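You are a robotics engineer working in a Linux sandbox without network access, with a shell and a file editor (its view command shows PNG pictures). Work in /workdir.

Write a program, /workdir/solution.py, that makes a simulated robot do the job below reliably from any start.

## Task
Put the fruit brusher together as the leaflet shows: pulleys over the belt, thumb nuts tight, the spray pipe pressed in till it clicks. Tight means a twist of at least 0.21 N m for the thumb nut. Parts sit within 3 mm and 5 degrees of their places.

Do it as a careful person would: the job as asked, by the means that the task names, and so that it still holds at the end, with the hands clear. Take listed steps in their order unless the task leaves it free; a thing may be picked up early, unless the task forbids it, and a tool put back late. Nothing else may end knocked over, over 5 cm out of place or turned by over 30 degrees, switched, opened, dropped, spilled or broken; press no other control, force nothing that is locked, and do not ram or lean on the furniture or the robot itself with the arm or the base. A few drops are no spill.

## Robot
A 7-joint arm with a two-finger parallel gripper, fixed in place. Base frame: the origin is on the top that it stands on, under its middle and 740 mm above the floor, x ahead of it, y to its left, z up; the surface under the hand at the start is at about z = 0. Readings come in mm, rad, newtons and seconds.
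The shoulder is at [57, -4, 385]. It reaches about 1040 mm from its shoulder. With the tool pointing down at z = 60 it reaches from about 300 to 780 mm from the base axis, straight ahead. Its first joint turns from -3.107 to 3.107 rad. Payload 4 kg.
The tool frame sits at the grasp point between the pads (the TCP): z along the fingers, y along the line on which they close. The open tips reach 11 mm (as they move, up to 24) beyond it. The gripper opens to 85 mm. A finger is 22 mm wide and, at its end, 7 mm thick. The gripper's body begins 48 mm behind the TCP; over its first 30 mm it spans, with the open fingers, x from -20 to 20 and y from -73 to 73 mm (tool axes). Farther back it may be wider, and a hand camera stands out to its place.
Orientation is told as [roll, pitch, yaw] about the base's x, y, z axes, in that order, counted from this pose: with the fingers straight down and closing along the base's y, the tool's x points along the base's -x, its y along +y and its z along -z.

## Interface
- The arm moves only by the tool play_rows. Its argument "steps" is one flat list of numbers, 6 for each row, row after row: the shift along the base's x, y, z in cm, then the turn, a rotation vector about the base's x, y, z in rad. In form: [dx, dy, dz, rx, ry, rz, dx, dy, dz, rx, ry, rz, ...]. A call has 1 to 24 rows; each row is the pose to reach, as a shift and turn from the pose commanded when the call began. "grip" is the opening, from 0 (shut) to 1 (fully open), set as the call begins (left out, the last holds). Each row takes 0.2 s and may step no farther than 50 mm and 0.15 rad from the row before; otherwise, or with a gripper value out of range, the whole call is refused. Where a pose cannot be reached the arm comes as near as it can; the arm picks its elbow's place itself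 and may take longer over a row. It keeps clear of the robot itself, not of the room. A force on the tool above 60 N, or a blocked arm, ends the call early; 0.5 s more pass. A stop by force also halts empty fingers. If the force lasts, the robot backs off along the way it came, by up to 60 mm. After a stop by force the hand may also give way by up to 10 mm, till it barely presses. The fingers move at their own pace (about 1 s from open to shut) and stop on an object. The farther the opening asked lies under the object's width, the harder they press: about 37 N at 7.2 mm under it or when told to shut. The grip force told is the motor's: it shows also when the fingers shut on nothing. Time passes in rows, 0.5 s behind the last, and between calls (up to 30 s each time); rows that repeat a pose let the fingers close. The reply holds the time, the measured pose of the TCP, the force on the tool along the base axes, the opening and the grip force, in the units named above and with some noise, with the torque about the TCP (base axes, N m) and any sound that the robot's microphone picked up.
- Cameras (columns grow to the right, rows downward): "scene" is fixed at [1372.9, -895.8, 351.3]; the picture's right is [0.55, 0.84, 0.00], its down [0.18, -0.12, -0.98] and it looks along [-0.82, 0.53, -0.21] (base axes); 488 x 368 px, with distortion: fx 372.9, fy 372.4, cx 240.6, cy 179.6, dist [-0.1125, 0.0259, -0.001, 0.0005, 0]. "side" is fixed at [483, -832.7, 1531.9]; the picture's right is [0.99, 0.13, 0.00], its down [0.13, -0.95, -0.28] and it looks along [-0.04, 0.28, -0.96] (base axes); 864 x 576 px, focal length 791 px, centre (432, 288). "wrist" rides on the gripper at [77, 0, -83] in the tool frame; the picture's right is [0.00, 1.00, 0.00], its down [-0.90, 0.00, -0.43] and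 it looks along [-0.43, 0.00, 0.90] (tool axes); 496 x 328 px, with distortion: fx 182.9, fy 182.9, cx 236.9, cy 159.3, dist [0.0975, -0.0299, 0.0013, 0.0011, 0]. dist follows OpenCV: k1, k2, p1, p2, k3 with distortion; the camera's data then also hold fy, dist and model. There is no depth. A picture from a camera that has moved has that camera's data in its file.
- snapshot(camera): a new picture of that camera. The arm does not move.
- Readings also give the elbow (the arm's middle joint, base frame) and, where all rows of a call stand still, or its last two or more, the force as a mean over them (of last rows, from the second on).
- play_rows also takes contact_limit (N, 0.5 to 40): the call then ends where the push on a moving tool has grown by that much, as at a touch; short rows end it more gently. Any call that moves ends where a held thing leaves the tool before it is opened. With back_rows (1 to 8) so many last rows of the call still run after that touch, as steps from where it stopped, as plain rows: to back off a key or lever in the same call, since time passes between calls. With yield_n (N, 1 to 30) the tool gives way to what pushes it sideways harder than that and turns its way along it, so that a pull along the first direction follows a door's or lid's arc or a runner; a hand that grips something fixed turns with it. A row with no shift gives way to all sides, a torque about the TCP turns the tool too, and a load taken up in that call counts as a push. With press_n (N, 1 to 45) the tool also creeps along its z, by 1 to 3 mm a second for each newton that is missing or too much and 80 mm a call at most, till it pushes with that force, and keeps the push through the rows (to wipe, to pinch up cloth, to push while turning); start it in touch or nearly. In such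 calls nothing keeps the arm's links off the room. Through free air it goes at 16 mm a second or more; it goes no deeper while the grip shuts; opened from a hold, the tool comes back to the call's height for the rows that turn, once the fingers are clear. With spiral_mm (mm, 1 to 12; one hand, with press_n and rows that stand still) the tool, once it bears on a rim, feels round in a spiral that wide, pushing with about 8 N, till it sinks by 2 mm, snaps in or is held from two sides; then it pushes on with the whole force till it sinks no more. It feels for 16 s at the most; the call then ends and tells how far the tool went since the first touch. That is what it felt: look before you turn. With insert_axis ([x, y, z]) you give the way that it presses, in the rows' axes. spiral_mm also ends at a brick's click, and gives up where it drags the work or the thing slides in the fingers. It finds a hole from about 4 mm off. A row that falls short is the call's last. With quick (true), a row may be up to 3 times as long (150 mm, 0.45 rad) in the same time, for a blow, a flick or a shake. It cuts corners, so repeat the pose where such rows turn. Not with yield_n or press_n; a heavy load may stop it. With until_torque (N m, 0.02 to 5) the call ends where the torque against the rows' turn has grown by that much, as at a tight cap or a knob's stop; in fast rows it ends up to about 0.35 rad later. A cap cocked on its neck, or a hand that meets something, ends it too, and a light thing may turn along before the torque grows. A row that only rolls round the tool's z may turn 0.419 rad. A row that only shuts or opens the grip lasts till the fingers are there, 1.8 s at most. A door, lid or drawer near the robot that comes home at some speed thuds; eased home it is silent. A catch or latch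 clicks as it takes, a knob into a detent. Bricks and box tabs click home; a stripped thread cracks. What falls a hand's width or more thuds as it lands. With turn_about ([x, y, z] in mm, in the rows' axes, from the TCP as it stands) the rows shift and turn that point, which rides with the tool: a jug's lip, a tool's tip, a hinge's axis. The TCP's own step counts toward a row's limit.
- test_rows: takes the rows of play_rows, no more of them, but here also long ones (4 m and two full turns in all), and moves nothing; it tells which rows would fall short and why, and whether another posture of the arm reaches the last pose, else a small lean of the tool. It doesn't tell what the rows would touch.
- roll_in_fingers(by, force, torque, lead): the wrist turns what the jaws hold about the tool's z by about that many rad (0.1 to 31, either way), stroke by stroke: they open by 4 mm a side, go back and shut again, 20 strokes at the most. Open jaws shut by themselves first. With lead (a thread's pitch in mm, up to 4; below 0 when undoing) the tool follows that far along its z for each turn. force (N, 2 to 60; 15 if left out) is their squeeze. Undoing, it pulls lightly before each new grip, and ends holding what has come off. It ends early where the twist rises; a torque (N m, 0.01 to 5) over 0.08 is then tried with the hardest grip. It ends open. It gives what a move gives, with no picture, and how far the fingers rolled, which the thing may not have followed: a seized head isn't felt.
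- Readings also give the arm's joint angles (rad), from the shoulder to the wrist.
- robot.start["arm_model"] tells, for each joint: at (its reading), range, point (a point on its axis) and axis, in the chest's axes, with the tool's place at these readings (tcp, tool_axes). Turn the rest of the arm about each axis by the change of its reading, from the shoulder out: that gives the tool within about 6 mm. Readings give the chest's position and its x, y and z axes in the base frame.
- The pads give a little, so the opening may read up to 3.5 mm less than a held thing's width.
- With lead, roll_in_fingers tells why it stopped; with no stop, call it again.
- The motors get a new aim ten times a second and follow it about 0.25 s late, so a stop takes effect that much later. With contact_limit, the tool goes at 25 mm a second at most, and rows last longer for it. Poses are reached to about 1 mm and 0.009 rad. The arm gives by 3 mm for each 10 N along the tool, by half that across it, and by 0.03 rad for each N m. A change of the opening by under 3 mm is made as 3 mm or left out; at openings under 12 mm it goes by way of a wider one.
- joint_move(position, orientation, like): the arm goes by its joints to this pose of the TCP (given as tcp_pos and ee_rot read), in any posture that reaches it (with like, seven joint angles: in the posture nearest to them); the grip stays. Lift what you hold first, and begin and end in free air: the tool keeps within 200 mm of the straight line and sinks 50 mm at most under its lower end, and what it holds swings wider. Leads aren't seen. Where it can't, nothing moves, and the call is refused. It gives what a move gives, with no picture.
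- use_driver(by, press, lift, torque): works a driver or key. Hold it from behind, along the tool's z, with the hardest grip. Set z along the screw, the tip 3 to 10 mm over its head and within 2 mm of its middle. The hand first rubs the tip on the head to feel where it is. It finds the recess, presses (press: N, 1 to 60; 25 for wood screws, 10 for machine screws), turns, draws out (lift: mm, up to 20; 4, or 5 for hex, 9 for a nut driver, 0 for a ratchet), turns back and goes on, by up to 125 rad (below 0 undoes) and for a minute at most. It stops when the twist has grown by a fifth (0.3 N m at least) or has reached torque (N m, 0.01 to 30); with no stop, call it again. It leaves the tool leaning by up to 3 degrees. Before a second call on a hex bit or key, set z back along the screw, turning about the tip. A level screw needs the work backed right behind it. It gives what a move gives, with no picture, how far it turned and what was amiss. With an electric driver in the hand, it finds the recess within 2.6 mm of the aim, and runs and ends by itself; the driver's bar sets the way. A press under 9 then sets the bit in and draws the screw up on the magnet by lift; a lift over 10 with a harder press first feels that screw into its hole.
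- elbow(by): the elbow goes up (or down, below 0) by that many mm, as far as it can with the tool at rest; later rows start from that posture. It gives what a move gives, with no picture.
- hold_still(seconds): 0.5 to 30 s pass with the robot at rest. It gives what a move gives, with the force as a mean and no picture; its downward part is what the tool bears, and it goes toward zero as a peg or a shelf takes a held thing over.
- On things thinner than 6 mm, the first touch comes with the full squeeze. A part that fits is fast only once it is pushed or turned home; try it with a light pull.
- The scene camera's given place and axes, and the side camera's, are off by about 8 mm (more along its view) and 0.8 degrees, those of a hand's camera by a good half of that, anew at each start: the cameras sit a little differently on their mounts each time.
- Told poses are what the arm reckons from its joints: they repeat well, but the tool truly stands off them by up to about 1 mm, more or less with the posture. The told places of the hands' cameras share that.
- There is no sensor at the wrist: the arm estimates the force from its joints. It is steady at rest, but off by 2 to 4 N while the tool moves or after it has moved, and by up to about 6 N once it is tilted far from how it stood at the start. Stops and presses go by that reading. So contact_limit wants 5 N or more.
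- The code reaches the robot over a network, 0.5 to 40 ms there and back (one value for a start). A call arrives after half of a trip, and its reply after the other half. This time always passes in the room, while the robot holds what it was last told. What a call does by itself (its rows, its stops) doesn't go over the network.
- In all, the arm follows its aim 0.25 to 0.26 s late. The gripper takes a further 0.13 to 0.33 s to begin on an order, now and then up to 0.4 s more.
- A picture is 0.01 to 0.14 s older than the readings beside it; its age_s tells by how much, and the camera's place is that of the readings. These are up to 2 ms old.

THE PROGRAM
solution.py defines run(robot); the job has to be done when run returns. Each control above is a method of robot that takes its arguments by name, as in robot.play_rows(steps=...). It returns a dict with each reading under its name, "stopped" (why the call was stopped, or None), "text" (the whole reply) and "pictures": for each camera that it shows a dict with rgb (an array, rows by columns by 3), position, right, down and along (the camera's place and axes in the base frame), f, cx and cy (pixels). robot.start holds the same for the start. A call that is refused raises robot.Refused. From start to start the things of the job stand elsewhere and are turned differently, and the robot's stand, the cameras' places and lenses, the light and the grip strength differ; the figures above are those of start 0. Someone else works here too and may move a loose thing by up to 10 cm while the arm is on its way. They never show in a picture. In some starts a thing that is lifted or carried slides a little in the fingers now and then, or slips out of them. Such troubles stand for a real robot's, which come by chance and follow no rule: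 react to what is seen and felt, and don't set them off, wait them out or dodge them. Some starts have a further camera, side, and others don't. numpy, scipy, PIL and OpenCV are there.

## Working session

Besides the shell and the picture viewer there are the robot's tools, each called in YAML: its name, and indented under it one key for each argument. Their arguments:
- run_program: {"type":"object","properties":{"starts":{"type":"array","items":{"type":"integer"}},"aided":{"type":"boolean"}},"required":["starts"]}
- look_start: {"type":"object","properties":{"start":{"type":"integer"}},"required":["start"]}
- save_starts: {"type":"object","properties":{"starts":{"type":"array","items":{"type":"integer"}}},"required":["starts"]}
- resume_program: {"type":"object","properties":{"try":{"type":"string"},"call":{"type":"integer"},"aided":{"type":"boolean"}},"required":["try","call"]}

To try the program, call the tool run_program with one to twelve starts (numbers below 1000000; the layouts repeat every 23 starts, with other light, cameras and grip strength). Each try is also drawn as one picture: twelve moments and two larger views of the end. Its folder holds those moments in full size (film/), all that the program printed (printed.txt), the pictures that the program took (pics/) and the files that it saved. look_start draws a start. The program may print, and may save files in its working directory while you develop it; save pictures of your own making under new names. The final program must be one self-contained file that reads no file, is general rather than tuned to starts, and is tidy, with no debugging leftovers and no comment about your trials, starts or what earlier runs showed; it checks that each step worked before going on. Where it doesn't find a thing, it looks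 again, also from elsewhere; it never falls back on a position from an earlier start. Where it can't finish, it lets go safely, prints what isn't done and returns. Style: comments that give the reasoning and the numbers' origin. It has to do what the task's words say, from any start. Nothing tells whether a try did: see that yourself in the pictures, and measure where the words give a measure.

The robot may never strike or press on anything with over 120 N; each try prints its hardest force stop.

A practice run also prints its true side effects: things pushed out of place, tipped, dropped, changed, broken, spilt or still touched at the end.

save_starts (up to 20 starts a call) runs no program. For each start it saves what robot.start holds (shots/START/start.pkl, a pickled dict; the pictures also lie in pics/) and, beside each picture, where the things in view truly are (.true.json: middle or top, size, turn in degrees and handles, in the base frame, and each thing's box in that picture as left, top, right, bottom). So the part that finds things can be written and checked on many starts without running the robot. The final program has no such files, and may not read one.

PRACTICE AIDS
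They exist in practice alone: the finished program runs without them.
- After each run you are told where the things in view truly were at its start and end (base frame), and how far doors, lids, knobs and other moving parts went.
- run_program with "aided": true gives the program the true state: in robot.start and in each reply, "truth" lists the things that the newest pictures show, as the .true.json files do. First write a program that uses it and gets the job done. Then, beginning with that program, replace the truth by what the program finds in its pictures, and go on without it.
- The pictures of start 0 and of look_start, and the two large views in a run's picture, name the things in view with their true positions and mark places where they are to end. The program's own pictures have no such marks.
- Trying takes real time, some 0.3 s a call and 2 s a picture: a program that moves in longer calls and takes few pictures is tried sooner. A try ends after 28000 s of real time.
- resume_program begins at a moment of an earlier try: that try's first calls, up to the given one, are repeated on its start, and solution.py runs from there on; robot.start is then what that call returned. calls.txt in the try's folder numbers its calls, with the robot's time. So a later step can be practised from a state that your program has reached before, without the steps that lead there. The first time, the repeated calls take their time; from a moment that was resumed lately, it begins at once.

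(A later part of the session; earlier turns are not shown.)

```bash
cd /workdir; cat src/h_job.py
```

```text
# ------------------------------------------------------------------------------ the job

PITCH = 1.25   # of the studs' M8 thread
TIGHT = 0.4    # 0.21 is asked for; the wrist's estimate of a twist is only good to about 0.15
SEATS = {
    BLOCK: [shift(x, y, NOTCH_FLOOR) for y in (WALL_Y, -WALL_Y) for x in NOTCHES],
    BAR: [shift(0, y, WALL_TOP) for y in (WALL_Y, -WALL_Y)],
    NUT: [shift(0, y, WALL_TOP + 16) for y in (WALL_Y, -WALL_Y)],
    PIPE: [shift(SOCKET_X, 0, SOCKET_TOP + 74)],
}
AXLES = [shift(x, 0, NOTCH_FLOOR + 20) for x in NOTCHES]  # the rollers' seats, pulleys at +y


class Job(Workshop):
    """Fits the parts, one after the other."""

    def __init__(self, robot):
        super().__init__(robot)
        self.held = None   # the grasp, while a part is in the fingers
        self.lost = []     # shapes and last places of parts that have to be looked for
        self.misses = []   # tool poses at which a grip has failed
        self.detour = []   # the places that the pipe's stand has been slid away from
        self.doubts = []   # what was done, but could not be confirmed

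    def planner(self, thing):
        return Planner(self.arm.kinematics, thing, self.scenery(thing), self.holders)

    def lose(self, thing):
        self.things.remove(thing)
        self.lost.append((thing.shape, thing.middle))
        self.held = None

    # Choosing

    def untried(self, thing):
        return [grasp for grasp in grasps(thing) if all(
            np.any(np.array(apart(grasp.tool, miss)) > (8, 10 * DEG)) for miss in self.misses)]

    def plan_fit(self, thing, seats, steepest):
        """A grasp, the path to it, the goal, and the one of these (shape, seat) pairs it is for."""
        handling = thing.handling
        own = [seat for shape, seat in seats if shape is thing.shape]
        goals = [(0, raised(self.frame @ seat @ twin, handling.drop))
                 for seat in own for twin in handling.twins]
        fitting = [grasp for grasp in self.untried(thing) if grasp.fitting and grasp.slant < steepest]
        plan = self.planner(thing).plan(self.arm.aim, self.arm.joints, fitting, lambda _: goals,
                                        handling.entry - handling.drop + PEEK)
        return plan and (*plan, min(own, key=lambda seat: apart(self.frame @ seat, plan[2])[0]))

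    def plan_fetch(self, thing, candidates):
        """The same for a move to a better place on the table, which has no seat."""
        plan = self.planner(thing).plan(self.arm.aim, self.arm.joints, candidates,
                                        self.table_goals, PEEK)
        return plan and (*plan, None)

    def choose(self, seats):
        """The next move, or None.  The nearest parts go first, which clears the way to the rest.

        A part that cannot be taken the way it has to go in is first set down in a better place.
        """
        loose = self.loose(*(shape for shape, _ in seats))
        plans = itertools.chain(
            (self.plan_fit(thing, seats, thing.handling.steepest) for thing in loose),
            (self.plan_fetch(thing, self.untried(thing)) for thing in loose
             if thing.shape is not PIPE and thing.moves < 4),
            (self.plan_fit(thing, seats, math.pi) for thing in loose))
        return next(filter(None, plans), None)

    def table_goals(self, grasp, stay=False):
        """(cost, pose) pairs for setting the part down on free table within easy reach."""
        thing, shape = grasp.thing, grasp.thing.shape
        others = Solids(self.scenery(thing) + self.holders)
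        here = polar(pose(thing.middle, DOWN))
        # A quarter turn about the jaws' axis rights a part that has fallen over.
        tips = (0, 90, -90) if shape in (BLOCK, NUT) else (0,)
        closing = grasp.tool[:3, 1]
        goals = []
        for x, y in itertools.product(range(-450, 451, 30), range(-240, 181, 30)):
            spot = apply(self.frame, (x, y, 0))
            bearing, radius = polar(pose(spot, DOWN))[:2]
            # An upright hand reaches the table from 240 to 730 out.
            if (not 330 < radius < 710 or inset(self.table, [spot]) < 45
                    or others.clearance(np.array([spot + 3 * Z, spot + 60 * Z]), 60) < 40):
                continue
            distance = np.linalg.norm((spot - thing.middle)[:2])
            for tip, swivel in itertools.product(tips, range(-90, 91, 30)):
                axes = (rot(Z * (bearing - here[0] + swivel * DEG)) @ rot(closing * tip * DEG)
                        @ thing.place[:3, :3])
                gain = axes[2, 2] - thing.place[2, 2]
                if gain < -0.1 or (gain < 0.5 and (tip or (distance < 50 and not stay))):
                    continue
                goal = pose(spot, axes) @ pose(-shape.middle)
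                goal = raised(goal, -apply(goal, shape.points)[:, 2].min())
                room = others.clearance(apply(goal, shape.points[::3]), 45)
                if room > 22 and inset(self.table, apply(goal, shape.points[[0, -1]])) > 15:
                    cost = distance / 400 + (45 - room) / 12 + max(0, radius - 660) / 40 - 6 * gain
                    goals.append((cost, goal))
        return goals

    # Taking and setting down

    def take(self, grasp, path):
        """Go to the part, look at it again from close by, and grip it."""
        arm, thing = self.arm, grasp.thing
        arm.grip(grasp.opening)
        arm.follow(path)
        planned = thing.place
        if not self.relocate(thing, [self.look()], 10):
            self.lose(thing)
            raise Setback(f"a {thing.shape.name} is not where it was")
        if np.any(np.array(apart(planned, thing.place)) > (5, 6 * DEG)):
            raise Setback(f"a {thing.shape.name} lies otherwise than planned")
        arm.go(backed(grasp.tool, BACK - 15))
        touched = arm.feel(straight(arm.aim, grasp.tool, 5), 12)
        if not touched:
            arm.grip(0)
        # The pads give by up to 3.5; a part gripped askew may stay on its corners.
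        if touched or not -3.6 < arm.width - grasp.width < (3.5 if grasp.square else 16):
            self.misses.append(grasp.tool)
            self.lose(thing)
            arm.grip(grasp.opening)
            arm.go(backed(grasp.tool, BACK), 20)
            raise Setback(f"the fingers missed a {thing.shape.name}")
        self.held = grasp

    def lift(self):
        way = [self.arm.aim] + self.held.lift
        if self.arm.feel([tool for a, b in zip(way, way[1:]) for tool in straight(a, b, 5)], 20):
            raise Setback(f"a {self.held.thing.shape.name} is caught")

    def carry(self, goal, height):
        grasp = self.held
        path = self.planner(grasp.thing).carry(grasp, self.arm.aim, self.arm.joints, goal, height)
        if path is None:
            raise NoWay(f"there is no way to carry a {grasp.thing.shape.name}")
        self.arm.follow(path)
        if self.arm.width < grasp.width - 5:
            raise Dropped(f"a {grasp.thing.shape.name} has slipped out")

    def let_go(self):
        """Take the load off the fingers, open them a little, and back off along them."""
        arm, grasp = self.arm, self.held
        arm.aim = arm.aim if apart(arm.aim, arm.tool)[0] < 1 else arm.tool
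        grasp.thing.place = arm.tool @ inverse(grasp.grip)
        self.held = None
        arm.grip(max(arm.width, grasp.width) + RELEASE)
        arm.follow([backed(arm.aim, distance) for distance in (8, 16, 25, 40, BACK)])

    def set_down(self, goal):
        """Lower the held part till the table bears it, let go, and see how it lies."""
        arm, grasp = self.arm, self.held
        self.carry(goal, PEEK)
        self.follow_slip(self.look())
        # Where the hand has room for that, it makes up for a slip.
        put = goal @ grasp.grip
        if self.planner(grasp.thing).can_put(grasp, goal):
            arm.go(raised(put, PEEK), 10)
        arm.feel(straight(arm.aim, raised(arm.aim, -PEEK - 1.5), 2.5), 7)
        self.let_go()
        grasp.thing.place = goal
        if not self.relocate(grasp.thing, [self.look()], 14):
            self.lose(grasp.thing)

    # Making room

    def make_room(self, shapes):
        """Slide the pipe's stand aside, if that is what keeps the hand from a part."""
        for pipe, thing in itertools.product(self.loose(PIPE), self.loose(*shapes)):
            if thing is pipe or not pipe.stored:
                continue
            home, self.stand = pipe.place, None
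            others = Solids(self.scenery(pipe) + self.holders)
            unhindered = Planner(self.arm.kinematics, thing, self.scenery(thing, pipe), self.holders)
            wanted = list(itertools.islice(filter(unhindered.can_take, self.untried(thing)), 12))
            hands = [np.concatenate([apply(tool, hand_points(grasp.opening)) for tool in
                                     (grasp.tool, grasp.lift[-1], backed(grasp.tool, BACK + 30))])
                     for grasp in wanted]
            self.stand = home
            for place in stand_places(home, others, self.table) if wanted else []:
                there = Solids(moved(place, PIPE.room + PIPE_STAND))
                freed = [grasp for grasp, hand in zip(wanted, hands) if there.clearance(hand) > 15]
                pipe.place = self.stand = place
                helps = freed and self.plan_fetch(thing, freed)
                pipe.place = self.stand = home
                plan = helps and self.planner(pipe).plan_slide(self.arm.aim, self.arm.joints, place)
                if plan:
                    self.detour.append(home)
                    self.slide(*plan, place)
                    return True
        return False

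    def slide(self, grasp, path, goal):
        """Slide the stand by the pipe that is in it.  That takes 3 N, so 10 N are a touch."""
        pipe = grasp.thing
        note("slide", pipe.place, goal)
        self.take(grasp, path)
        goal = min((goal @ twin for twin in pipe.handling.twins),
                   key=lambda twin: apart(twin, pipe.place)[1])
        try:
            self.arm.feel([raised(place @ grasp.grip, 1)
                           for place in straight(pipe.place, goal, 5, 0.04)], 10)
        finally:
            self.let_go()
        if not self.relocate(pipe, [self.look()], 10):
            self.lose(pipe)

    def slide_back(self):
        """Take the stand back by one leg of its detour.  True once it is home."""
        if not self.detour:
            return True
        for pipe in self.loose(PIPE):
            goal = min((self.detour[-1] @ twin for twin in pipe.handling.twins),
                       key=lambda twin: apart(twin, pipe.place)[1])
            if np.all(np.array(apart(pipe.place, goal)) < (8, 5 * DEG)):
                self.detour.pop()
                return not self.detour
            plan = self.planner(pipe).plan_slide(self.arm.aim, self.arm.joints, goal)
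            if plan is None:
                self.rest()
                raise NoWay("there is no way to slide the pipe's stand back")
            self.slide(*plan, goal)
        return False

    # Putting in

    def follow_slip(self, view):
        """The held part's pose in this view.  If it has slid in the fingers, the grasp follows."""
        grasp = self.held
        shape, tool = grasp.thing.shape, view.tool
        pads = tool @ shift(0, 0, finger_tip(grasp.width) - 8)
        expected = tool @ inverse(grasp.grip)
        # Flat pads fix the part but for a slide along them and a turn about the jaws' axis.
        roll = 0.03 if shape is PIPE else 0.003
        seen, share = fit([view], shape, expected, (0.8, 0.8, 0.6, roll, 0.01, 0.004), about=pads)
        turned = [pads @ turn(Y, angle * DEG) @ inverse(pads) @ expected
                  for angle in range(-24, 25, 2)]
        slid = search([view], shape, turned, 9, plane=(tool[:3, 0], tool[:3, 2]))
        slid, better = fit([view], shape, slid, (3, 0.8, 3, 4 * roll, 0.05, 0.004), about=pads)
        # A brush's rings can pass for its end, so the case for a slip has to be a clear one.
        slipped = better > share + 0.1 and (better > 0.85 or share < 0.58)
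        note("held", grasp, expected, seen, share, slid, better, view, slipped)
        if slipped:
            grasp.grip = inverse(slid) @ tool
        return slid if slipped else seen

    def frame_in(self, view, thing, place):
        """The frame's pose as this view has it, best near a part that is at this place."""
        others = Solids(self.parts(thing) + moved(place, thing.shape.room))
        frame, share = fit([view], FRAME, self.frame, (1.5, 1.5, 1.5, 0.004, 0.004, 0.005), others,
                           about=pose(place[:3, 3], self.frame[:3, :3]))
        note("frame", frame, share, view, others, self.frame)
        return frame if share > LIKELY else self.frame

    def measure(self, goal):
        """The tool's pose that brings the held part to the goal, from one picture of both.

        What errs in the camera's pose errs alike for the part and the frame, and drops out.
        """
        view = self.look()
        seen = self.follow_slip(view)
        frame = self.frame_in(view, self.held.thing, seen)
        return frame @ inverse(self.frame) @ goal @ inverse(seen) @ view.tool

    def insert(self, goal):
        """Lower the held part to its goal; where it catches, feel round, then measure anew."""
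        arm, thing = self.arm, self.held.thing
        entry = thing.handling.entry - thing.handling.drop
        self.carry(goal, entry + PEEK)
        for attempt in range(3):
            put = self.measure(goal)
            if np.any(np.array(apart(put, raised(arm.aim, -entry - PEEK))) > (4, 3 * DEG)):
                # After a slip the hand needs another pose, and another look from there.
                if not self.planner(thing).can_put(self.held, goal):
                    raise Setback(f"a {thing.shape.name} has slid too far in the fingers")
                arm.go(raised(put, entry + PEEK), 10)
                put = self.measure(goal)
            arm.go(raised(put, entry + 5), 10)
            # Short rows where it may catch; the last 1.5 mm make sure that it is down.
            heights = np.r_[np.arange(entry + 3, entry - 4, -2), np.arange(entry - 7, 2, -4), 1, -1.5]
            arm.feel([raised(put, height) for height in heights], 12)
            note("insert", thing, attempt, arm.tool[:3, 3] - put[:3, 3], arm.reply)
            # The pipe's catches hold it up by a few mm till it is pressed.
            down = put[2, 3] + (7 if thing.shape is PIPE else 3)
            if arm.tool[2, 3] > down:
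                arm.press(12, spiral_mm=3.5)
                note("spiral", thing, attempt, arm.tool[:3, 3] - put[:3, 3], arm.reply)
            if arm.tool[2, 3] < down:
                return put
            arm.go(raised(arm.aim, put[2, 3] + entry + PEEK - arm.aim[2, 3]), 10)
        raise Setback(f"a {thing.shape.name} does not go in")

    def sits(self, thing, seat, view):
        """Whether the view shows the part within the task's 3 mm and 5 degrees of its seat."""
        shape, others = thing.shape, Solids(self.scenery(thing))
        seat = self.frame_in(view, thing, self.frame @ seat) @ seat
        if shape is NUT:  # it may have come to rest at any turn
            turned = [seat @ turn(Z, angle * DEG) for angle in range(0, 45, 3)]
            seat = pose(seat[:3, 3], search([view], shape, turned, 2, others)[:3, :3])
        place, share = fit([view], shape, seat, (1, 1, 2, 0.02, 0.02, 0.02), others)
        note("inspect", thing, seat, place, share, view, others)
        return share > LIKELY and np.all(np.array(apart(place, seat)) < (3, 5 * DEG))

    def confirm(self, thing, seat):
        """Look at a part that was let go in its seat, from other sides too if need be."""
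        thing.place = self.frame @ seat
        views = itertools.chain([self.look()], (
            view for twist in (0, 90, -90)
            for view in self.look_at(thing.middle, 200, twist=twist * DEG, outward=25 * DEG)))
        return any(self.sits(thing, seat, view) for view in views)

    def screw(self, put):
        """Turn the held nut down its stud.  True if it came to a stop at the torque asked for."""
        arm, grasp = self.arm, self.held
        self.held = None
        # The wrist has to turn about the stud's own axis, whatever the grip was like.
        nut = put @ inverse(grasp.grip)
        upright_hand = pose(apply(nut, (0, 0, 9 + finger_tip(grasp.width))),
                            rot(Z * yaw_of(arm.aim[:3, :3] @ DOWN)) @ DOWN)
        if np.any(np.array(apart(upright_hand, put)) > (1.5, 1.5 * DEG)):
            arm.aim = arm.tool
            arm.grip(grasp.width + 2 * RELEASE)
            arm.go(upright_hand, 5)
        # Six turns take it down; twice that is allowed for a thread that is slow to take.
        tight = any(arm.roll(25, lead=PITCH, torque=TIGHT) for _ in range(3))
        note("screw", arm.tool, arm.reply)
        note("twist", self, grasp)
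        arm.grip(grasp.width + 2 * RELEASE)
        arm.go(backed(arm.aim, BACK), 15)
        return tight

    def click(self):
        """Press the held pipe in, harder and harder.  True if it was heard to click."""
        arm = self.arm
        # At about 30 N the pipe would slide in the fingers.
        for force in (15, 21, 27):
            if "snap" not in arm.heard:
                arm.press(force)
                note("press", force, arm.tool[:3, 3], arm.reply["wrist_force"])
        self.let_go()
        return "snap" in arm.heard

    def fit_one(self, seats):
        """Make one move toward filling one of these (shape, seat) pairs.  Gives it once filled."""
        shapes = {shape for shape, _ in seats}
        plan = self.choose(seats)
        if plan is None:
            self.rest()
            plan = self.choose(seats)
        if plan is None:
            if self.make_room(shapes):
                return None
            self.misses = []
            self.things = [thing for thing in self.things if thing not in self.loose(*shapes)]
            self.lost += [(shape, None) for shape in shapes]
            raise NoWay(f"no {seats[0][0].name} can be found and reached")
        grasp, path, goal, seat = plan
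        thing = grasp.thing
        note("plan", grasp, goal, seat, self.arm)
        self.take(grasp, path)
        self.lift()
        if seat is None:
            thing.moves += 1
            self.set_down(goal)
            return None
        self.arm.heard = ""
        put = self.insert(goal)
        if thing.shape is NUT:
            doubt = None if self.screw(put) else "a thumb nut did not come tight"
        elif thing.shape is PIPE:
            doubt = None if self.click() else "the spray pipe was not heard to click"
        else:
            doubt = self.let_go()
        if not self.confirm(thing, seat):
            # If it turns up elsewhere it is fitted again; if not, it can only be in the seat.
            self.things.remove(thing)
            self.hunt(thing.shape, thing.middle)
            if not self.missing(thing.shape):
                raise Setback(f"a {thing.shape.name} has come out again")
            self.things.append(thing)
            doubt = f"a {thing.shape.name} was not seen to sit right"
        if doubt:
            self.doubts.append(doubt)
        thing.fitted = True
        return [seat]

    # Going on after a setback

    def persist(self, step):
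        """Call the step till it gives a result, with a new look after each setback."""
        setbacks, dead_ends, trouble = 0, 0, "it takes too many moves"
        for _ in range(25):
            try:
                while self.lost:
                    self.hunt(*self.lost.pop())
                # The arm's own choice of elbow drifts, and winds the third joint up.
                if abs(self.arm.joints[2]) > 1.0:
                    self.rest()
                result = step()
                if result:
                    return result
            except Setback as setback:
                note("setback", setback, self.arm)
                setbacks, dead_ends = setbacks + 1, dead_ends + isinstance(setback, NoWay)
                trouble = str(setback)
                self.recover(setback)
                if setbacks == 12 or dead_ends == 4:
                    break
                if setbacks % 4 == 0:  # something may be there that isn't known
                    self.things = [thing for thing in self.things if thing.fitted]
                    self.lost = [(shape, None) for shape in COUNTS]
        raise GiveUp(trouble)

    def recover(self, setback):
        """Count a fallen part as lost, or put a held one down, the pipe back into its stand."""
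        arm, grasp = self.arm, self.held
        if grasp is None:
            return
        thing = grasp.thing
        goals = None
        for _ in range(10):
            thing.place = arm.tool @ inverse(grasp.grip)
            if isinstance(setback, Dropped) or arm.width < grasp.width - 5:
                self.lose(thing)
                return
            if goals is None and thing.shape is not PIPE:
                goals = self.planner(thing).best_goals(grasp, self.table_goals(grasp, stay=True), 10)
            try:
                if thing.shape is PIPE and self.stand is not None:
                    self.insert(min((self.stand @ twin for twin in thing.handling.twins),
                                    key=lambda twin: apart(twin, thing.place)[1]))
                    self.let_go()
                elif goals:
                    self.set_down(goals.pop(0)[1])
            except Setback as again:
                setback = again
            if self.held is None:
                return
        raise GiveUp(f"a {thing.shape.name} could not be put down")

    # The leaflet's steps

    def fill(self, seats):
        """Fill one of these (shape, seat) pairs; gives the seat."""
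        return self.persist(lambda: self.fit_one(seats))[0]

    def fit_all(self, shape):
        seats = SEATS[shape]
        while seats:
            done = self.fill([(shape, seat) for seat in seats])
            seats = [seat for seat in seats if seat is not done]
        self.persist(self.slide_back)

    def next_axle(self, filled):
        """The cost of the handiest order for the rest of the rollers, and its first seat.

        The fingers need one side of a roller free, so the row grows outward from its first.
        In the rack, too, a neighbour can be in the way, so each order is planned through.
        """
        options = []
        for k in (min(filled) - 1, max(filled) + 1) if filled else range(4):
            if not 0 <= k < 4:
                continue
            plans = (self.plan_fit(thing, [(thing.shape, AXLES[k])], math.pi)
                     for thing in self.loose(self.order[k]))
            plan = next(filter(None, plans), None)
            if plan is None:
                options.append((100 * (4 - len(filled)), k))
                continue
            grasp, _, goal, _ = plan
            thing, home = grasp.thing, grasp.thing.place
            thing.place, thing.fitted = goal, True
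            rest, _ = self.next_axle(filled + [k])
            thing.place, thing.fitted = home, False
            options.append((grasp.cost + strain(goal @ grasp.grip) + rest, k))
        return min(options, default=(0, None))

    def fit_rollers(self):
        filled = []
        while len(filled) < 4:
            _, k = self.next_axle(filled)
            self.fill([(self.order[k], AXLES[k])])
            filled.append(k)
        self.persist(self.slide_back)

    def assemble(self):
        self.survey()
        self.fit_all(BLOCK)
        self.fit_rollers()
        for shape in (BAR, NUT, PIPE):
            self.fit_all(shape)

    def leave(self):
        """Let go of what is held only where something bears it, tidy up, and clear the hand."""
        arm = self.arm
        if self.held is not None:
            with contextlib.suppress(Setback):
                arm.feel(straight(arm.aim, raised(arm.aim, -arm.aim[2, 3]), 5), 8)
            with contextlib.suppress(Setback):
                self.let_go()
        with contextlib.suppress(GiveUp):
            self.persist(self.slide_back)
        if self.frame is not None:
            self.rest()

    def report(self):
        left = [f"{shape.name} ({count - done} of {count})" for shape, count in COUNTS.items()
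                for done in [sum(thing.shape is shape and thing.fitted for thing in self.things)]
                if done < count]
        lines = ["Not fitted: " + ", ".join(left)] * bool(left)
        lines += ["Not done: the pipe's stand is not back in its place"] * bool(self.detour)
        lines += ["Unsure: " + doubt for doubt in self.doubts]
        return "\n".join(lines) or "The fruit brusher is put together."


def run(robot):
    job = Job(robot)
    try:
        job.assemble()
    except (GiveUp, Setback, robot.Refused) as trouble:
        print(f"Stopped: {trouble}")
    job.leave()
    print(job.report())
```

```bash
cd /workdir/dev; cat mock.py D.py rec.py r_job.py build.py ed.py
```

```text
import S, sys, time, pickle, numpy as np
from S import *
np.set_printoptions(precision=2,suppress=True,linewidth=200)
class Robot:
    class Refused(Exception): pass
    def __init__(s,start):
        s.start=start; s.k=Kinematics(start); s.q=np.array(start['joint angles']); s.aim=s.k.forward(s.q)[0]; s.w=85; s.t=0; s.hold=0; s.qmax=np.zeros(7); s.ease=0
    def reply(s,why=None):
        s.qmax=np.maximum(s.qmax,abs(s.q))
        return dict(tcp_pos=s.aim[:3,3],ee_rot=Rotation.from_matrix(s.aim[:3,:3]@DOWN).as_euler('xyz'),grip_width=s.w,text='heard: snap',stopped=why,time_s=s.t,**{'joint angles':s.q})
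    def play_rows(s,steps,grip=None,**o):
        a=s.aim; last=a
        if grip is not None: s.w=max(grip*85,s.hold); s.t+=.6
        for r in np.reshape(steps,(-1,6)):
            g=pose(a[:3,3]+10*r[:3],rot(r[3:])@a[:3,:3]); d=apart(g,last); assert d[0]<50 and d[1]<.15,d; last=g
            q=s.k.solve(s.q,g); s.t+=max(.2,d[0]/25*('contact_limit' in o))
            if q is None: return s.reply('out of reach')
            s.q=q; s.aim=g; s.qmax=np.maximum(s.qmax,abs(s.q))
        s.t+=.5
        return s.reply()
    def roll_in_fingers(s,**o): s.t+=200; return s.reply('twist')
    def joint_move(s,position,orientation,like):
        q=np.array(like); s.ease+=1
        for g in straight(s.k.forward(q)[0],s.aim): q=s.k.solve(q,g)
        s.q=q; return s.reply()
class M(Job):
    def look(s): return None
    def relocate(s,t,*a): s.mind_holder(t); return True
    def measure(s,goal): return goal@s.held.grip
    def confirm(s,t,seat): t.place=s.frame@seat; return True
    def follow_slip(s,v): pass
    def take(s,g,p): s.robot.hold=g.width; return Job.take(s,g,p)
    def hunt(s,*a): pass
    def survey(s):
        arm=s.arm; arm.go(raised(arm.aim, max(0, 390 - arm.aim[2, 3])))
        if arm.joints[1] < 0 or abs(arm.joints[2]) > 1.3: arm.ease_posture()
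        s.frame,s.leaflet,items,_=s.W; s.order=[BRUSH,BRUSH,SPONGE,SPONGE]
        for n,p in items:
            t=Thing([k for k in COUNTS if k.name==n][0],p); s.things.append(t); s.mind_holder(t)
        c=[apply(s.frame, (x, y, 0)) for x in (-627, 610) for y in (-262, 455)]
        s.table=cv2.convexHull(np.array(c,np.float32)[:,:2].copy()); s.rest()
def note(kind,*a):
    if kind=='plan':
        g,goal,seat,arm=a; r=polar(g.tool)[1]
        print(f"{g.thing.shape.name[:2] if seat is not None else g.thing.shape.name[:2].upper()}{r:.0f}/{lean_of(g.tool)/DEG:.0f}>{lean_of(goal@g.grip)/DEG:.0f}{'' if g.square else 'k'}",end=' ',flush=True)
    if kind=='slide': d=inverse(a[0])@a[1]; print('SLIDE',d[:2,3].round(),round(yaw_of(d)/DEG),end=' ')
    if kind=='setback': print('!',a[0],end=' ')
S.note=note
if __name__=='__main__':
  W=pickle.load(open('worlds.pkl','rb'))
  for path in list(W)[int(sys.argv[1]):int(sys.argv[2])]:
    r=Robot(W[path][3]); j=M(r); j.W=W[path]; t=time.time(); print('L',int(path.split('start')[-1])%23,end=': ')
    try: j.assemble()
    except GiveUp as e: print('GIVEUP',e,[(t.shape.name,t.middle.round()) for t in j.things if not t.fitted][-3:])
    print(j.report()[:30],f'| sim {r.t:.0f} cpu {time.time()-t:.0f} ease {r.ease}',r.qmax)
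from S import *
from vis import *
import glob, time, json
def load(path, fresh=False):
    r=pickle.load(open(path+'/rec.pkl','rb'))
    mount=np.eye(4) if fresh else r['mount'].copy()
    V=[]
    for p,tool,op,ci in r['shots']:
        p=dict(p); p['rgb']=cv2.imdecode(p['rgb'],1); v=View(p,tool,op,mount); v.call=ci; v.index=len(V); V.append(v)
    r['V']=V; r['mount']=mount
    return r
SURV=sorted(glob.glob('/workdir/runs/01[34]_*'))
def lay_of(path): return int(path.split('start')[-1])%23
# development recorder
import pickle, time
SHOTS, CALLS, NOTES = [], [], []
LOG = open('log.txt', 'w')
np.set_printoptions(precision=1, suppress=True, linewidth=200)
def log(*a):
    print(f"{CALLS[-1]['t'] if CALLS else 0:.0f}s c{NCALL[0]} v{len(SHOTS)-1}", *a, file=LOG, flush=True)
NCALL = [0]
_init = View.__init__
def _view(self, picture, tool, opening, mount):
    _init(self, picture, tool, opening, mount); NCALL[0] += 1
    p = dict(picture); p['rgb'] = cv2.imencode('.jpg', np.asarray(p['rgb'], np.uint8), [cv2.IMWRITE_JPEG_QUALITY, 98, cv2.IMWRITE_JPEG_SAMPLING_FACTOR, cv2.IMWRITE_JPEG_SAMPLING_FACTOR_444])[1]
    self.index = len(SHOTS); SHOTS.append((p, tool, opening, NCALL[0]))
View.__init__ = _view
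_read = Arm.read
def _read2(self, reply):
    _read(self, reply)
    if hasattr(self, 'aim'): NCALL[0] += 1
    for l in reply['text'].splitlines():
        if 'heard' in l: log('   ', l)
Arm.read = _read2
_play = Arm.play
def _play2(self, path, **o):
    try: w = _play(self, path, **o)
    except Dropped as e: log('   DROP', self.tool[:3, 3], self.width, o, str(e)[:150]); raise
    CALLS.append(dict(t=self.reply['time_s'], n=len(path), o=o, why=w, goal=path[-1], tool=self.tool, q=self.joints, w=self.width, f=self.reply['wrist_force'], cpu=time.process_time(), c=NCALL[0]))
    if w and 'as much as was asked' not in w: log('   STOP', w[:110], self.tool[:3,3], self.reply['wrist_force'])
    return w
Arm.play = _play2
def rel(a, b):
    d = inverse(a) @ b
    return np.r_[d[:3, 3], rotvec(d) / DEG]
def extra(reply):
    return [l[:160] for l in reply['text'].splitlines() if not l.startswith(('time_s','tcp_','ee_rot','ft_t','grasp_f','joint','elbow','chest'))]
def note(kind, *a):
    if kind == 'plan':
        g, goal, seat, arm = a
        log(f"PLAN {g.thing.shape.name} at {g.thing.middle} up {g.thing.place[2,2]:.0f} r{polar(g.tool)[1]:.0f} lean {lean_of(g.tool)/DEG:.0f}>{lean_of(goal@g.grip)/DEG:.0f} w{g.width}/{g.opening} {'' if g.square else 'skew'} to {seat[:3,3] if seat is not None else ('table', goal[:3,3])} q3 {arm.joints[2]:.1f}")
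    elif kind == 'relocate':
        t, place, share, views = a
        p = min((place @ w for w in t.handling.twins), key=lambda w: apart(w, t.place)[1])
        log(f"  reloc {t.shape.name} {share:.2f}", rel(t.place, p)); NOTES.append((kind, views[0].index, t.shape.name, place, share))
    elif kind == 'frame':
        place, share, view, others, old = a
        log(f"  frame {share:.2f}", rel(old, place)); NOTES.append((kind, view.index, 'frame', place, share))
    elif kind == 'held':
        g, exp, seen, share, slid, better, view, slipped = a
        log(f"  held {share:.2f}", rel(exp, seen), f"slid {better:.2f}", rel(exp, slid), 'SLID' if slipped else ''); NOTES.append((kind, view.index, g.thing.shape.name, seen, share)); NOTES.append(('slid', view.index, g.thing.shape.name, slid, better))
    elif kind in ('insert', 'spiral'):
        log(' ', kind, a[1], a[2], a[3]['wrist_force'], [l for l in extra(a[3]) if 'went' in l] if kind == 'spiral' else '')
    elif kind == 'inspect':
        t, seat, place, share, view, others = a
        log(f"  inspect {share:.2f}", rel(seat, place)); NOTES.append((kind, view.index, t.shape.name, place, share))
    elif kind == 'screw':
        log('  screw', a[0][:3, 3], a[1]['stopped'], [l for l in extra(a[1]) if 'rolled' in l])
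    elif kind == 'slide':
        log('SLIDE', a[0][:3, 3], rel(a[0], a[1]))
    elif kind == 'twist':
        if 'TWIST' in globals():
            arm = a[0].arm; arm.grip(0); t0 = arm.tool; T = lambda: round(arm.reply['ft_torque'][2], 2); out = [T()]; base = arm.aim
            for k in range(1, 9):
                arm.play([base @ turn(Z, 0.015 * k)] * 3); out.append(T())
                if abs(out[-1] - out[0]) > 0.3: break
            log('  twist', out, rel(t0, arm.tool)); arm.play([base])
    elif kind == 'setback':
        log('SETBACK', a[0])
    else:
        log(kind, *a)
def dump(job, **more):
    pickle.dump(dict(shots=SHOTS, calls=CALLS, notes=NOTES, mount=job.mount, frame=job.frame, leaflet=job.leaflet, table=job.table, world=getattr(job, 'world', None), things=[(t.shape.name, t.place, t.fitted) for t in job.things], start={k: v for k, v in job.robot.start.items() if k != 'pictures'}, **more), open('rec.pkl', 'wb'))
_survey = Workshop.survey
def _survey2(self):
    _survey(self); self.world = [(t.shape.name, t.place) for t in self.things]
    log('survey', self.frame[:3, 3], self.mount[:3, 3], cv2.minAreaRect(self.table)[1], [s.name[0] for s in self.order], len(self.things))
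Workshop.survey = _survey2
TWIST = 1
_run, _jinit, JOBS = run, Job.__init__, []
def _j(self, robot): JOBS.append(self); _jinit(self, robot)
Job.__init__ = _j
def run(robot):
    try: _run(robot); log('END', JOBS[0].report())
    finally: dump(JOBS[0])
import sys,glob
src=''.join(open(f).read() for f in sorted(glob.glob('/workdir/src/*.py')))
open('/workdir/dev/S.py','w').write(src)
for extra in sys.argv[1:]: src+='\n\n'+open(f'/workdir/dev/{extra}.py').read()
open('/workdir/solution.py','w').write(src)
def sub(p, a, b):
    p='/workdir/'+p; s=open(p).read(); assert s.count(a)==1, (p,s.count(a),a); open(p,'w').write(s.replace(a,b))
def between(p, a, b, new):
    p='/workdir/'+p; s=open(p).read(); i=s.index(a); j=len(s) if b is None else s.index(b,i); open(p,'w').write(s[:i]+new+s[j:])
```

```bash
cd /workdir; cat src/c_camera.py src/e_finding.py
```

```text
# -------------------------------------------------------------------------- the camera

CAMERA = np.array([77.0, 0.0, -83.0])  # its place in the tool's frame
# The middle of the part of the picture that the fingers leave free, as a ray in tool axes.
SIGHT = np.array([-math.sin(12 * DEG), 0.0, math.cos(12 * DEG)])


class View:
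    """One picture of the hand camera.  `mount` corrects the camera's told pose."""

    def __init__(self, picture, tool, opening, mount):
        self.rgb = np.asarray(picture["rgb"], np.float32)
        axes = np.column_stack([picture["right"], picture["down"], picture["along"]])
        self.told = pose(picture["position"], orthonormal(axes))
        self.focal = np.array([picture["f"], picture.get("fy", picture["f"])])
        self.middle = np.array([picture["cx"], picture["cy"]])
        self.distortion = np.array(picture.get("dist", np.zeros(5)), float)
        self.tool, self.mount = tool, mount
        # The hand's outline in the picture, with 3 pixels to spare.
        mask = np.zeros(self.rgb.shape[:2], np.uint8)
        for solid in finger_solids(opening) + body_solids(opening)[:4]:
            local = apply(inverse(self.camera) @ tool, skin([solid], 12))
            local = local[local[:, 2] > 0.45 * np.hypot(local[:, 0], local[:, 1])]
            outline = cv2.convexHull(self.pixels(local).astype(np.float32))
            if outline is not None:
                cv2.fillConvexPoly(mask, outline.round().astype(np.int32), 1)
        mask[[0, -1]] = mask[:, [0, -1]] = 1
        self.free = cv2.dilate(mask, np.ones((7, 7), np.uint8)) == 0

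    @property
    def camera(self):
        return self.told @ self.mount

    @property
    def eye(self):
        return self.camera[:3, 3]

    def pixels(self, local):
        """Where points in the camera's own axes show (OpenCV's model of the lens)."""
        depth = np.maximum(local[..., 2], 1e-3)
        x, y = local[..., 0] / depth, local[..., 1] / depth
        k1, k2, p1, p2, k3 = self.distortion
        square = np.minimum(x * x + y * y, 3.0)  # the model folds back beyond the corners
        gain = 1 + square * (k1 + square * (k2 + square * k3))
        return np.stack([x * gain + 2 * p1 * x * y + p2 * (square + 2 * x * x),
                         y * gain + p1 * (square + 2 * y * y) + 2 * p2 * x * y],
                        -1) * self.focal + self.middle

    def project(self, points):
        return self.pixels(apply(inverse(self.camera), points))

    def lookup(self, image, pixels):
        """Nearest values of a picture-sized array; what lies outside gets the border's."""
        column = np.clip(pixels[..., 0] + 0.5, 0, image.shape[1] - 1).astype(int)
        row = np.clip(pixels[..., 1] + 0.5, 0, image.shape[0] - 1).astype(int)
        return image[row, column]

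    def sees(self, points):
        return self.lookup(self.free, self.project(points))

    def gradients(self):
        """Products of the colour gradients (xx, xy, yy), which tell an edge's direction."""
        smooth = cv2.GaussianBlur(self.rgb, (0, 0), 0.7)
        gx, gy = (cv2.Sobel(smooth, cv2.CV_32F, *order, scale=1 / 8) for order in ((1, 0), (0, 1)))
        return np.stack([(gx * gx).sum(2), (gx * gy).sum(2), (gy * gy).sum(2)], -1)

    def edges(self, shape, place, others=None):
        """The shape's visible edge points: places, pixels and normals in the picture."""
        eye = apply(inverse(place), self.eye)
        samples = shape.edges(eye)
        points = apply(place, samples[:, :3])
        keep = self.sees(points)
        keep[keep] = ~shape.opaque.hide(samples[keep, :3], eye)
        if others is not None:
            keep[keep] = ~others.hide(points[keep], self.eye)
        points, tangents = points[keep], samples[keep, 3:] @ place[:3, :3].T
        # An edge that points at the camera has no direction in the picture.
        keep = np.abs((unit(points - self.eye) * tangents).sum(1)) < 0.95
        points, tangents = points[keep], tangents[keep]
        pixels = self.project(points)
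        normals = unit(self.project(points + 0.3 * tangents) - pixels)[:, ::-1] * [1, -1]
        return points, pixels, normals

    def find_edges(self, pixels, normals, reach):
        """How far along each normal the nearest clear edge lies, and how strong it is."""
        steps = np.arange(-reach - 1, reach + 1.01, 0.5)
        line = pixels[:, None] + steps[None, :, None] * normals[:, None]
        sideways = (normals[:, ::-1] * [1, -1])[:, None]
        profile = sum(cv2.remap(self.rgb, (line + k * sideways).astype(np.float32), None,
                                cv2.INTER_CUBIC) for k in (-1, 0, 1)) / 3
        slope = np.linalg.norm(profile[:, 2:] - profile[:, :-2], axis=2)
        steps, inner = steps[2:-2], slope[:, 1:-1]
        merit = inner * (inner >= slope[:, :-2]) * (inner >= slope[:, 2:])
        merit *= np.exp(-(steps / reach) ** 2)
        best, rows = merit.argmax(1), np.arange(len(pixels))
        a, b, c = (slope[rows, best + k] for k in range(3))
        offset = steps[best] + 0.25 * (a - c) / np.minimum(a + c - 2 * b, -1e-6)
        return offset, b * (merit.max(1) > 0)


EDGE = 9.0  # grey levels per pixel: above the camera's grain and the wood's figure


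class Match:
    """A shape's edges in one view, held against the picture."""

    def __init__(self, view, shape, place, others, reach):
        self.points, pixels, normals = view.edges(shape, place, others)
        self.count = len(pixels)
        offset, strength = (view.find_edges(pixels, normals, reach) if self.count
                            else (np.zeros(0), np.zeros(0)))
        clear = strength > EDGE
        self.points, pixels, normals = self.points[clear], pixels[clear], normals[clear]
        self.offset = offset[clear]
        self.hits = int((np.abs(self.offset) < 0.8).sum())
        self.slope = np.stack([((view.project(self.points + 0.1 * axis) - pixels) * normals).sum(1)
                               for axis in (X, Y, Z)], 1) / 0.1

    def jacobian(self, frame):
        """Pixels along the normals per shift along and turn about the axes of `frame`."""
        moment = np.cross(self.points - frame[:3, 3], self.slope)
        return np.c_[self.slope @ frame[:3, :3], moment @ frame[:3, :3]]


def robust_step(jacobian, offset, sigma, so_far, reach):
    """Least squares that discounts stray edges, with a prior of `sigma` on the whole change.

    An edge counts as good to half a pixel, since neighbours on one line err alike.
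    """
    step, prior = np.zeros(len(sigma)), 0.25 / np.square(sigma)
    for _ in range(6):
        weight = 1 / (1 + ((offset - jacobian @ step) / (reach / 5)) ** 2)
        step = np.linalg.solve(jacobian.T @ (jacobian * weight[:, None]) + np.diag(prior),
                               jacobian.T @ (weight * offset) - prior * so_far)
    return step


def nudge(change):
    return pose(change[:3], rot(change[3:6]))


def fit(views, shape, place, sigma, others=None, reaches=(3, 2, 1.5), about=None):
    """Move a shape till its edges lie on those in the views.

    `sigma` tells how far it may shift along and turn about the axes of `about` (its own
    if left out).  Gives the pose and the share of the edge points that found an edge.
    """
    about = place if about is None else about
    local, change = inverse(about) @ place, np.zeros(6)
    for reach in reaches:
        matches = [Match(view, shape, place, others, reach) for view in views]
        jacobian = np.concatenate([m.jacobian(about) for m in matches])
        offset = np.concatenate([m.offset for m in matches])
        step = robust_step(jacobian, offset, sigma, change, reach)
        change += step
        about = about @ nudge(step)
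        place = about @ local
    return place, agreement(views, shape, place, others)


def agreement(views, shape, place, others=None):
    """The share of visible edge points that lie on an edge; low, too, if few are visible."""
    matches = [Match(view, shape, place, others, 1.5) for view in views]
    return sum(m.hits for m in matches) / max(sum(m.count for m in matches), 25)


def search(views, shape, places, span, others=None, plane=(X, Y)):
    """The best of these poses by edge strength, each tried at shifts of up to `span` in a plane."""
    pixel = min(np.linalg.norm(v.eye - places[0][:3, 3]) / v.focal[0] for v in views)
    ticks = np.linspace(-span, span, 2 * math.ceil(span / (1.3 * pixel)) + 1)
    shifts = np.array(list(itertools.product(ticks, ticks)))
    best, best_place = -1.0, places[0]
    for place in places:
        total, count = np.zeros(len(shifts)), 0
        for view in views:
            points, pixels, normals = view.edges(shape, place, others)
            slopes = np.array([view.project(points + axis) - pixels for axis in plane])
            xx, xy, yy = np.moveaxis(view.lookup(
                view.gradients, pixels + np.einsum("sa,anp->snp", shifts, slopes)), -1, 0)
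            nx, ny = normals.T
            across = np.maximum(xx * nx * nx + 2 * xy * nx * ny + yy * ny * ny, 0)
            strength = np.sqrt(across) - 0.5 * np.sqrt(np.maximum(xx + yy - across, 0))
            total += (strength / (np.abs(strength) + 1.5 * EDGE)).sum(1)
            count += len(points)
        total /= max(count, 25)
        if total.max() > best:
            best, best_place = total.max(), pose(shifts[total.argmax()] @ plane) @ place
    return best_place


def calibrate(views, shape, place):
    """Fit a fixed shape's pose and the camera's mount together.  Changes the mount in place.

    The mount is told to about 5 mm and 0.5 degrees.  Each view may also be off by the 0.4 mm
    that the arm's own reckoning differs with its posture.
    """
    sigma = np.r_[10, 10, 0.25, 0.002, 0.002, 0.1, [5] * 3, [0.01] * 3, [0.4] * 3 * len(views)]
    change, mount = np.zeros(len(sigma)), views[0].mount
    # Each view starts from its own best shift, lest it take one face of a wall for the other.
    change[12:] = np.ravel([search([view], shape, [place], 18)[:3, 3] - place[:3, 3]
                            for view in views])
    for reach in (4, 4, 3, 3, 2, 1.5, 1.5):
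        rows, offsets = [], []
        for i, view in enumerate(views):
            match = Match(view, shape, pose(change[12:].reshape(-1, 3)[i]) @ place, None, reach)
            own = np.zeros((len(match.offset), len(views), 3))
            own[:, i] = match.slope
            rows.append(np.c_[match.jacobian(place), -match.jacobian(view.camera),
                              own.reshape(len(own), 3 * len(views))])
            offsets.append(match.offset)
        step = robust_step(np.concatenate(rows), np.concatenate(offsets), sigma, change, reach)
        change += step
        place = place @ nudge(step)
        mount[:] = mount @ nudge(step[6:])
    return place


# ----------------------------------------------------------------------- finding things

CELL = 2.5  # mm per cell of a top view: about one pixel from the survey's height


def ramp(value, low, high):
    return np.clip((value - low) / (high - low), 0, 1)


@functools.lru_cache(maxsize=64)
def colour_map(view, colour):
    """How much each pixel has of a colour, 0 to 1.  Ratios make it blind to brightness."""
    r, g, b = np.moveaxis(np.log(cv2.GaussianBlur(view.rgb, (0, 0), 0.6) + 8), -1, 0)
    green = ramp(g - r, 0.06, 0.2) * ramp(g - b, -0.1, 0.03)
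    if colour == "green":
        return green
    if colour == "blue":
        return ramp(b - r, 0.3, 0.6) * ramp(b - g, 0.15, 0.35)
    if colour == "red":
        return ramp((r - g) - 1.3 * (g - b), 0.08, 0.3) * ramp(r - b, 0.1, 0.3)
    if colour == "yellow":
        return ramp((g - b) - 1.5 * (r - g), 0.15, 0.45)
    # Pale is whatever is less orange than this picture's wood, which cancels a colour cast.
    wooden = view.free & (r - b > 0.27) & (r - g > 0.1) & (g - b > 0.1) & (r - b < 1) & (g > 3.9)
    if wooden.sum() < 500:
        return np.zeros_like(r)
    warmth, light = np.median((r - b)[wooden]), np.median(g[wooden])
    if colour == "wood":
        return ramp(np.abs(warmth - (r - b)), 0.25, 0.15)
    return (ramp(warmth - (r - b), 0.1, 0.3) * ramp(g - light, -0.7, -0.35)
            * ramp(warmth - (r - b), 1.0, 0.8) * (1 - green))


def top_view(views, colour, origin, xs, ys, height, known=None):
    """A level slice through the room: in each cell, how far the views agree on the colour.

    A thing shows at its true place from every side only in a slice through it.  Views count
    by their sharpness, and not where `known` solids hide the cell.
    Gives the slice and the pose of its first cell.
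    """
    corner = origin @ shift(xs[0], ys[0], height)
    size = round((xs[1] - xs[0]) / CELL), round((ys[1] - ys[0]) / CELL)
    columns, rows = np.meshgrid(np.arange(size[0]), np.arange(size[1]))
    cells = apply(corner, np.stack([columns, rows, 0 * rows], -1) * CELL)
    coarse = cells[1::4, 1::4]
    total, weights = np.zeros(rows.shape, np.float32), np.zeros(rows.shape, np.float32)
    for view in views:
        rays = coarse - view.eye
        weight = (300 / np.linalg.norm(rays, axis=-1)) ** 3 * view.sees(coarse)
        seen = weight > 0
        if known is not None:
            weight[seen] *= ~known.hide(coarse[seen], view.eye)
        pixels = view.project(cells).astype(np.float32)
        weight = cv2.resize(weight.astype(np.float32), size) * view.lookup(view.free, pixels)
        total += weight * cv2.remap(colour_map(view, colour), pixels, None, cv2.INTER_LINEAR)
        weights += weight
    return total / (weights + 0.01), corner


def patches(image, corner, size, rim, least):
    """Poses of the patches of this length and width that stand out from their rim, best first."""
    height, width = image.shape
    inner = tuple(2 * round(s / CELL / 2) + 1 for s in size)
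    outer = tuple(s + 2 * round(rim / CELL) for s in inner)
    share = inner[0] * inner[1] / (outer[0] * outer[1])
    side = math.ceil(math.hypot(height, width))
    best, best_yaw = np.zeros_like(image), np.zeros_like(image)
    # Turn in steps that move the patch's ends by a third of its width; a square needs none.
    count = 1 if size[0] == size[1] else max(12, math.ceil(math.pi * size[0] / size[1] * 1.5))
    for yaw in np.arange(count) * math.pi / count:
        warp = cv2.getRotationMatrix2D((width / 2, height / 2), yaw / DEG, 1)
        warp[:, 2] += (side - width) / 2, (side - height) / 2
        turned = cv2.warpAffine(image, warp, (side, side))
        score = (cv2.blur(turned, inner) - cv2.blur(turned, outer)) / (1 - share)
        score = cv2.warpAffine(score, warp, (width, height), flags=cv2.WARP_INVERSE_MAP | 1)
        best_yaw[score > best] = yaw
        best = np.maximum(best, score)
    while best.max() > least:
        row, column = map(int, np.unravel_index(best.argmax(), best.shape))
        yaw = float(best_yaw[row, column])
        yield corner @ upright(column * CELL, row * CELL, 0, yaw)
        around = ((column, row), (inner[0] + min(inner) / 2, inner[1] + min(inner) / 2), yaw / DEG)
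        cv2.fillConvexPoly(best, cv2.boxPoints(around).round().astype(np.int32), 0)


LEVEL = (5, 5, 0.3, 1e-4, 1e-4, 0.2)    # freedom of a thing that stands on the table
LEANING = (9, 9, 0.5, 0.01, 1e-3, 0.1)  # and of the leaflet, whose lean may differ a little


def best_views(views, point, count, others=None):
    """The nearest few views in which the point and its surroundings are in plain sight."""
    probes = point + 12 * np.array([X, -X, Y, -Y, 0 * Z])

    def plain(view):
        seen = view.sees(probes)
        if others is not None:
            seen &= ~others.hide(probes, view.eye)
        return seen.sum() >= 4

    nearest = sorted(views, key=lambda view: np.linalg.norm(view.eye - point))
    return list(itertools.islice(filter(plain, nearest), count))


def find_frame(views):
    """The frame's pose, or None.  Its green gives a place, its edges must then bear it out."""
    image, corner = top_view(views, "green", np.eye(4), (-400, 1000), (-950, 950), 25)
    for patch in itertools.islice(patches(image, corner, (260, 200), 50, 0.3), 3):
        near = best_views(views, patch[:3, 3], 2)
        if not near:
            continue
        places = [patch @ upright(0, 0, -25, (quarter * 90 + k * 3) * DEG)
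                  for quarter in range(4) for k in range(-4, 5)]
        place = search(near, FRAME, places, 40)
        place, share = fit(near, FRAME, place, (9, 9, 5, 0.01, 0.01, 0.1), reaches=(5, 3, 2, 1.5))
        # The frame is nearly alike from both ends; only the belt settles which is which.
        belt = apply(place, line((-100, 110, 50), (100, 110, 50), 20)[:, :3])
        red = max(view.lookup(colour_map(view, "red"), view.project(belt)).mean() for view in near)
        if share > 0.5 and red > 0.25:
            return upright(place[0, 3], place[1, 3], 0, yaw_of(place))
    return None


def find_leaflet(views, frame):
    """The leaflet's pose, or None.  It stands somewhere behind the belt and faces the frame.

    Its lower edge and corners are a step from wood to pale, which no line of its print is.
    """
    pairs = [(on_leaflet(u, 10), (u, -12, 0)) for u in np.linspace(-200, 200, 12)]
    pairs += [(on_leaflet(side * 200, v), on_leaflet(side * 220, v))
              for side in (-1, 1) for v in range(6, 50, 8)]
    spots = apply(frame, list(itertools.product(range(-330, 270, 7), range(110, 370, 7), [0])))
    best, best_place = -math.inf, None
    for yaw in yaw_of(frame) + np.arange(-20, 21, 2) * DEG:
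        points = spots[:, None, None] + apply(turn(Z, yaw), pairs)
        steps = np.zeros(len(spots))
        for view in views:
            pixels = view.project(points)
            pale = view.lookup(colour_map(view, "pale"), pixels)
            steps += ((pale[..., 0] - pale[..., 1]) * view.lookup(view.free, pixels).all(-1)).sum(1)
        if steps.max() > best:
            best, best_place = steps.max(), upright(*spots[steps.argmax()], yaw)
    known = Solids(moved(frame, FRAME.solids) + STAND)
    place = search(views, LEAFLET, [best_place @ turn(Z, k * DEG) for k in range(-3, 4)], 15, known)
    place, share = fit(views, LEAFLET, place, LEANING, known, (5, 3, 2, 1.5))
    return place if share > 0.55 and best > 0.4 * len(pairs) * len(views) else None


def find_table(views, frame, known):
    """The table's outline: the hull of all stretches of wood larger than a sheet of paper."""
    wood, corner = top_view(views, "wood", frame, (-800, 800), (-450, 550), 0, known)
    wood = cv2.morphologyEx((wood > 0.6).astype(np.uint8), cv2.MORPH_OPEN, np.ones((9, 9)))
    _, labels = cv2.connectedComponents(wood)
    rows, columns = np.nonzero(wood * (np.bincount(labels.ravel())[labels] * CELL ** 2 > 200 ** 2))
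    points = np.r_[apply(corner, CELL * np.c_[columns, rows, 0 * rows]), apply(frame, FRAME.points)]
    return cv2.convexHull(points[:, :2].astype(np.float32))


def inset(table, points):
    """How far inside the table's outline the outermost of these points is."""
    return min(cv2.pointPolygonTest(table, (float(x), float(y)), True) for x, y, _ in points)


def read_leaflet(views, leaflet, others):
    """The rollers in their order from the sockets on, or None if that is not plain to see.

    The last panel shows the brusher from above with the sockets on the left; the rollers are
    four stripes 19 mm apart in it.
    """
    stripes = [apply(leaflet, [on_leaflet(127.5 + 19 * k + du, v) for du in (-3, 0, 3)
                               for v in range(48, 78, 6)]) for k in range(4)]
    for view in best_views(views, stripes[2][7], 3, others):
        if not view.sees(np.concatenate(stripes)).all():
            continue
        colours = [view.lookup(view.rgb, view.project(stripe)).mean(0) + 8 for stripe in stripes]
        warmth = np.array([math.log(r / b) for r, _, b in colours])
        if (warmth > 0.5).sum() == 2 and (warmth < 0.1).sum() == 2:
            return [SPONGE if w > 0.5 else BRUSH for w in warmth]
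    return None


SURE, LIKELY = 0.72, 0.52  # shares of a part's edge points that must lie on edges


def locate(views, shape, spot, span, others, rests):
    """The pose of a loose part that lies near this spot in one of these rests, and its share.

    A long part lies about along the spot's x axis, a small one may be turned any way.
    """
    turns = np.arange(0, 180, 12) if shape.patch[0] == shape.patch[1] else np.arange(-6, 7, 3)
    best, best_place = -1.0, None
    for rest in rests:
        for half in (0, 180):
            places = [spot @ turn(Z, (half + angle) * DEG) @ rest for angle in turns]
            place = search(views, shape, places, span, others)
            place, share = fit(views, shape, place, LEVEL, others, (2.5, 2, 1.5),
                               about=place @ inverse(rest))
            share -= 0.08 * (rest is not shape.rests[0])  # it takes a fall to lie otherwise
            if share > best:
                best, best_place = share, place
        if best > SURE:
            break
    if shape is BLOCK and best_place[2, 2] > 0.9 and not shows_slot(views, best_place):
        best_place = best_place @ shift(0, 0, 30) @ turn(X, math.pi)
    return best_place, best


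def shows_slot(views, place):
    """A block's outline is the same upside down, but then its top has one even shade."""
    points = apply(place, [[(x, y, 30) for y in range(-4, 5, 2)] for x in range(-7, 8)])
    shades = [view.lookup(view.rgb, view.project(points)).mean((1, 2)) for view in views]
    return any(np.ptp(shade) > 0.05 * shade.max() for shade in shades)


def on_ground(frame, spot):
    """The spot, set on the table or, if it is over that, on the frame's plate."""
    x, y, _ = apply(inverse(frame), spot[:3, 3])
    over_plate = -149 < x < 124 and -102 < y < 121
    return upright(spot[0, 3], spot[1, 3], PLATE_TOP * over_plate, yaw_of(spot))


def find_parts(views, shape, frame, table, area, known, count):
    """What may be `count` parts of this shape in an area round the frame, and some more.

    Gives pairs of a pose and the share of edges that bear it out, the best first.
    """
    found = []
    # One slice, just under the parts' tops, serves all the rests that are about as high.
    heights = [max(0.8 * apply(rest, shape.points)[:, 2].max(), rest[2, 3]) for rest in shape.rests]
    groups = [shape.rests] if np.ptp(heights) < 15 else [[rest] for rest in shape.rests]
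    for rests, height in zip(groups, heights):
        image, corner = top_view(views, shape.colour, frame, *area, height, known)
        # Taking away what is much wider than the part rids the slice of the floor.
        width = round((shape.patch[1] + 30) / CELL)
        image = cv2.morphologyEx(image, cv2.MORPH_TOPHAT, np.ones((width, width)))
        spots = (on_ground(frame, patch) for patch in patches(image, corner, shape.patch, 8, 0.15))
        spots = (spot for spot in spots if inset(table, [spot[:3, 3]]) > -10
                 and known.clearance(apply(spot, [(0, 0, 12)])) > 3)
        for spot in itertools.islice(spots, 2 * count + 6):
            near = best_views(views, spot[:3, 3] + height * Z, 3, known)
            if near and sum(share > SURE for _, share in found) < count + 2:
                place, share = locate(near, shape, spot, 10, known, rests)
                # One view alone cannot tell a part from a like patch at another depth.
                found.append((place, share if len(near) > 1 else min(share, LIKELY + 0.01)))
    return sorted((pair for pair in found if pair[1] > LIKELY), key=lambda pair: -pair[1])
```

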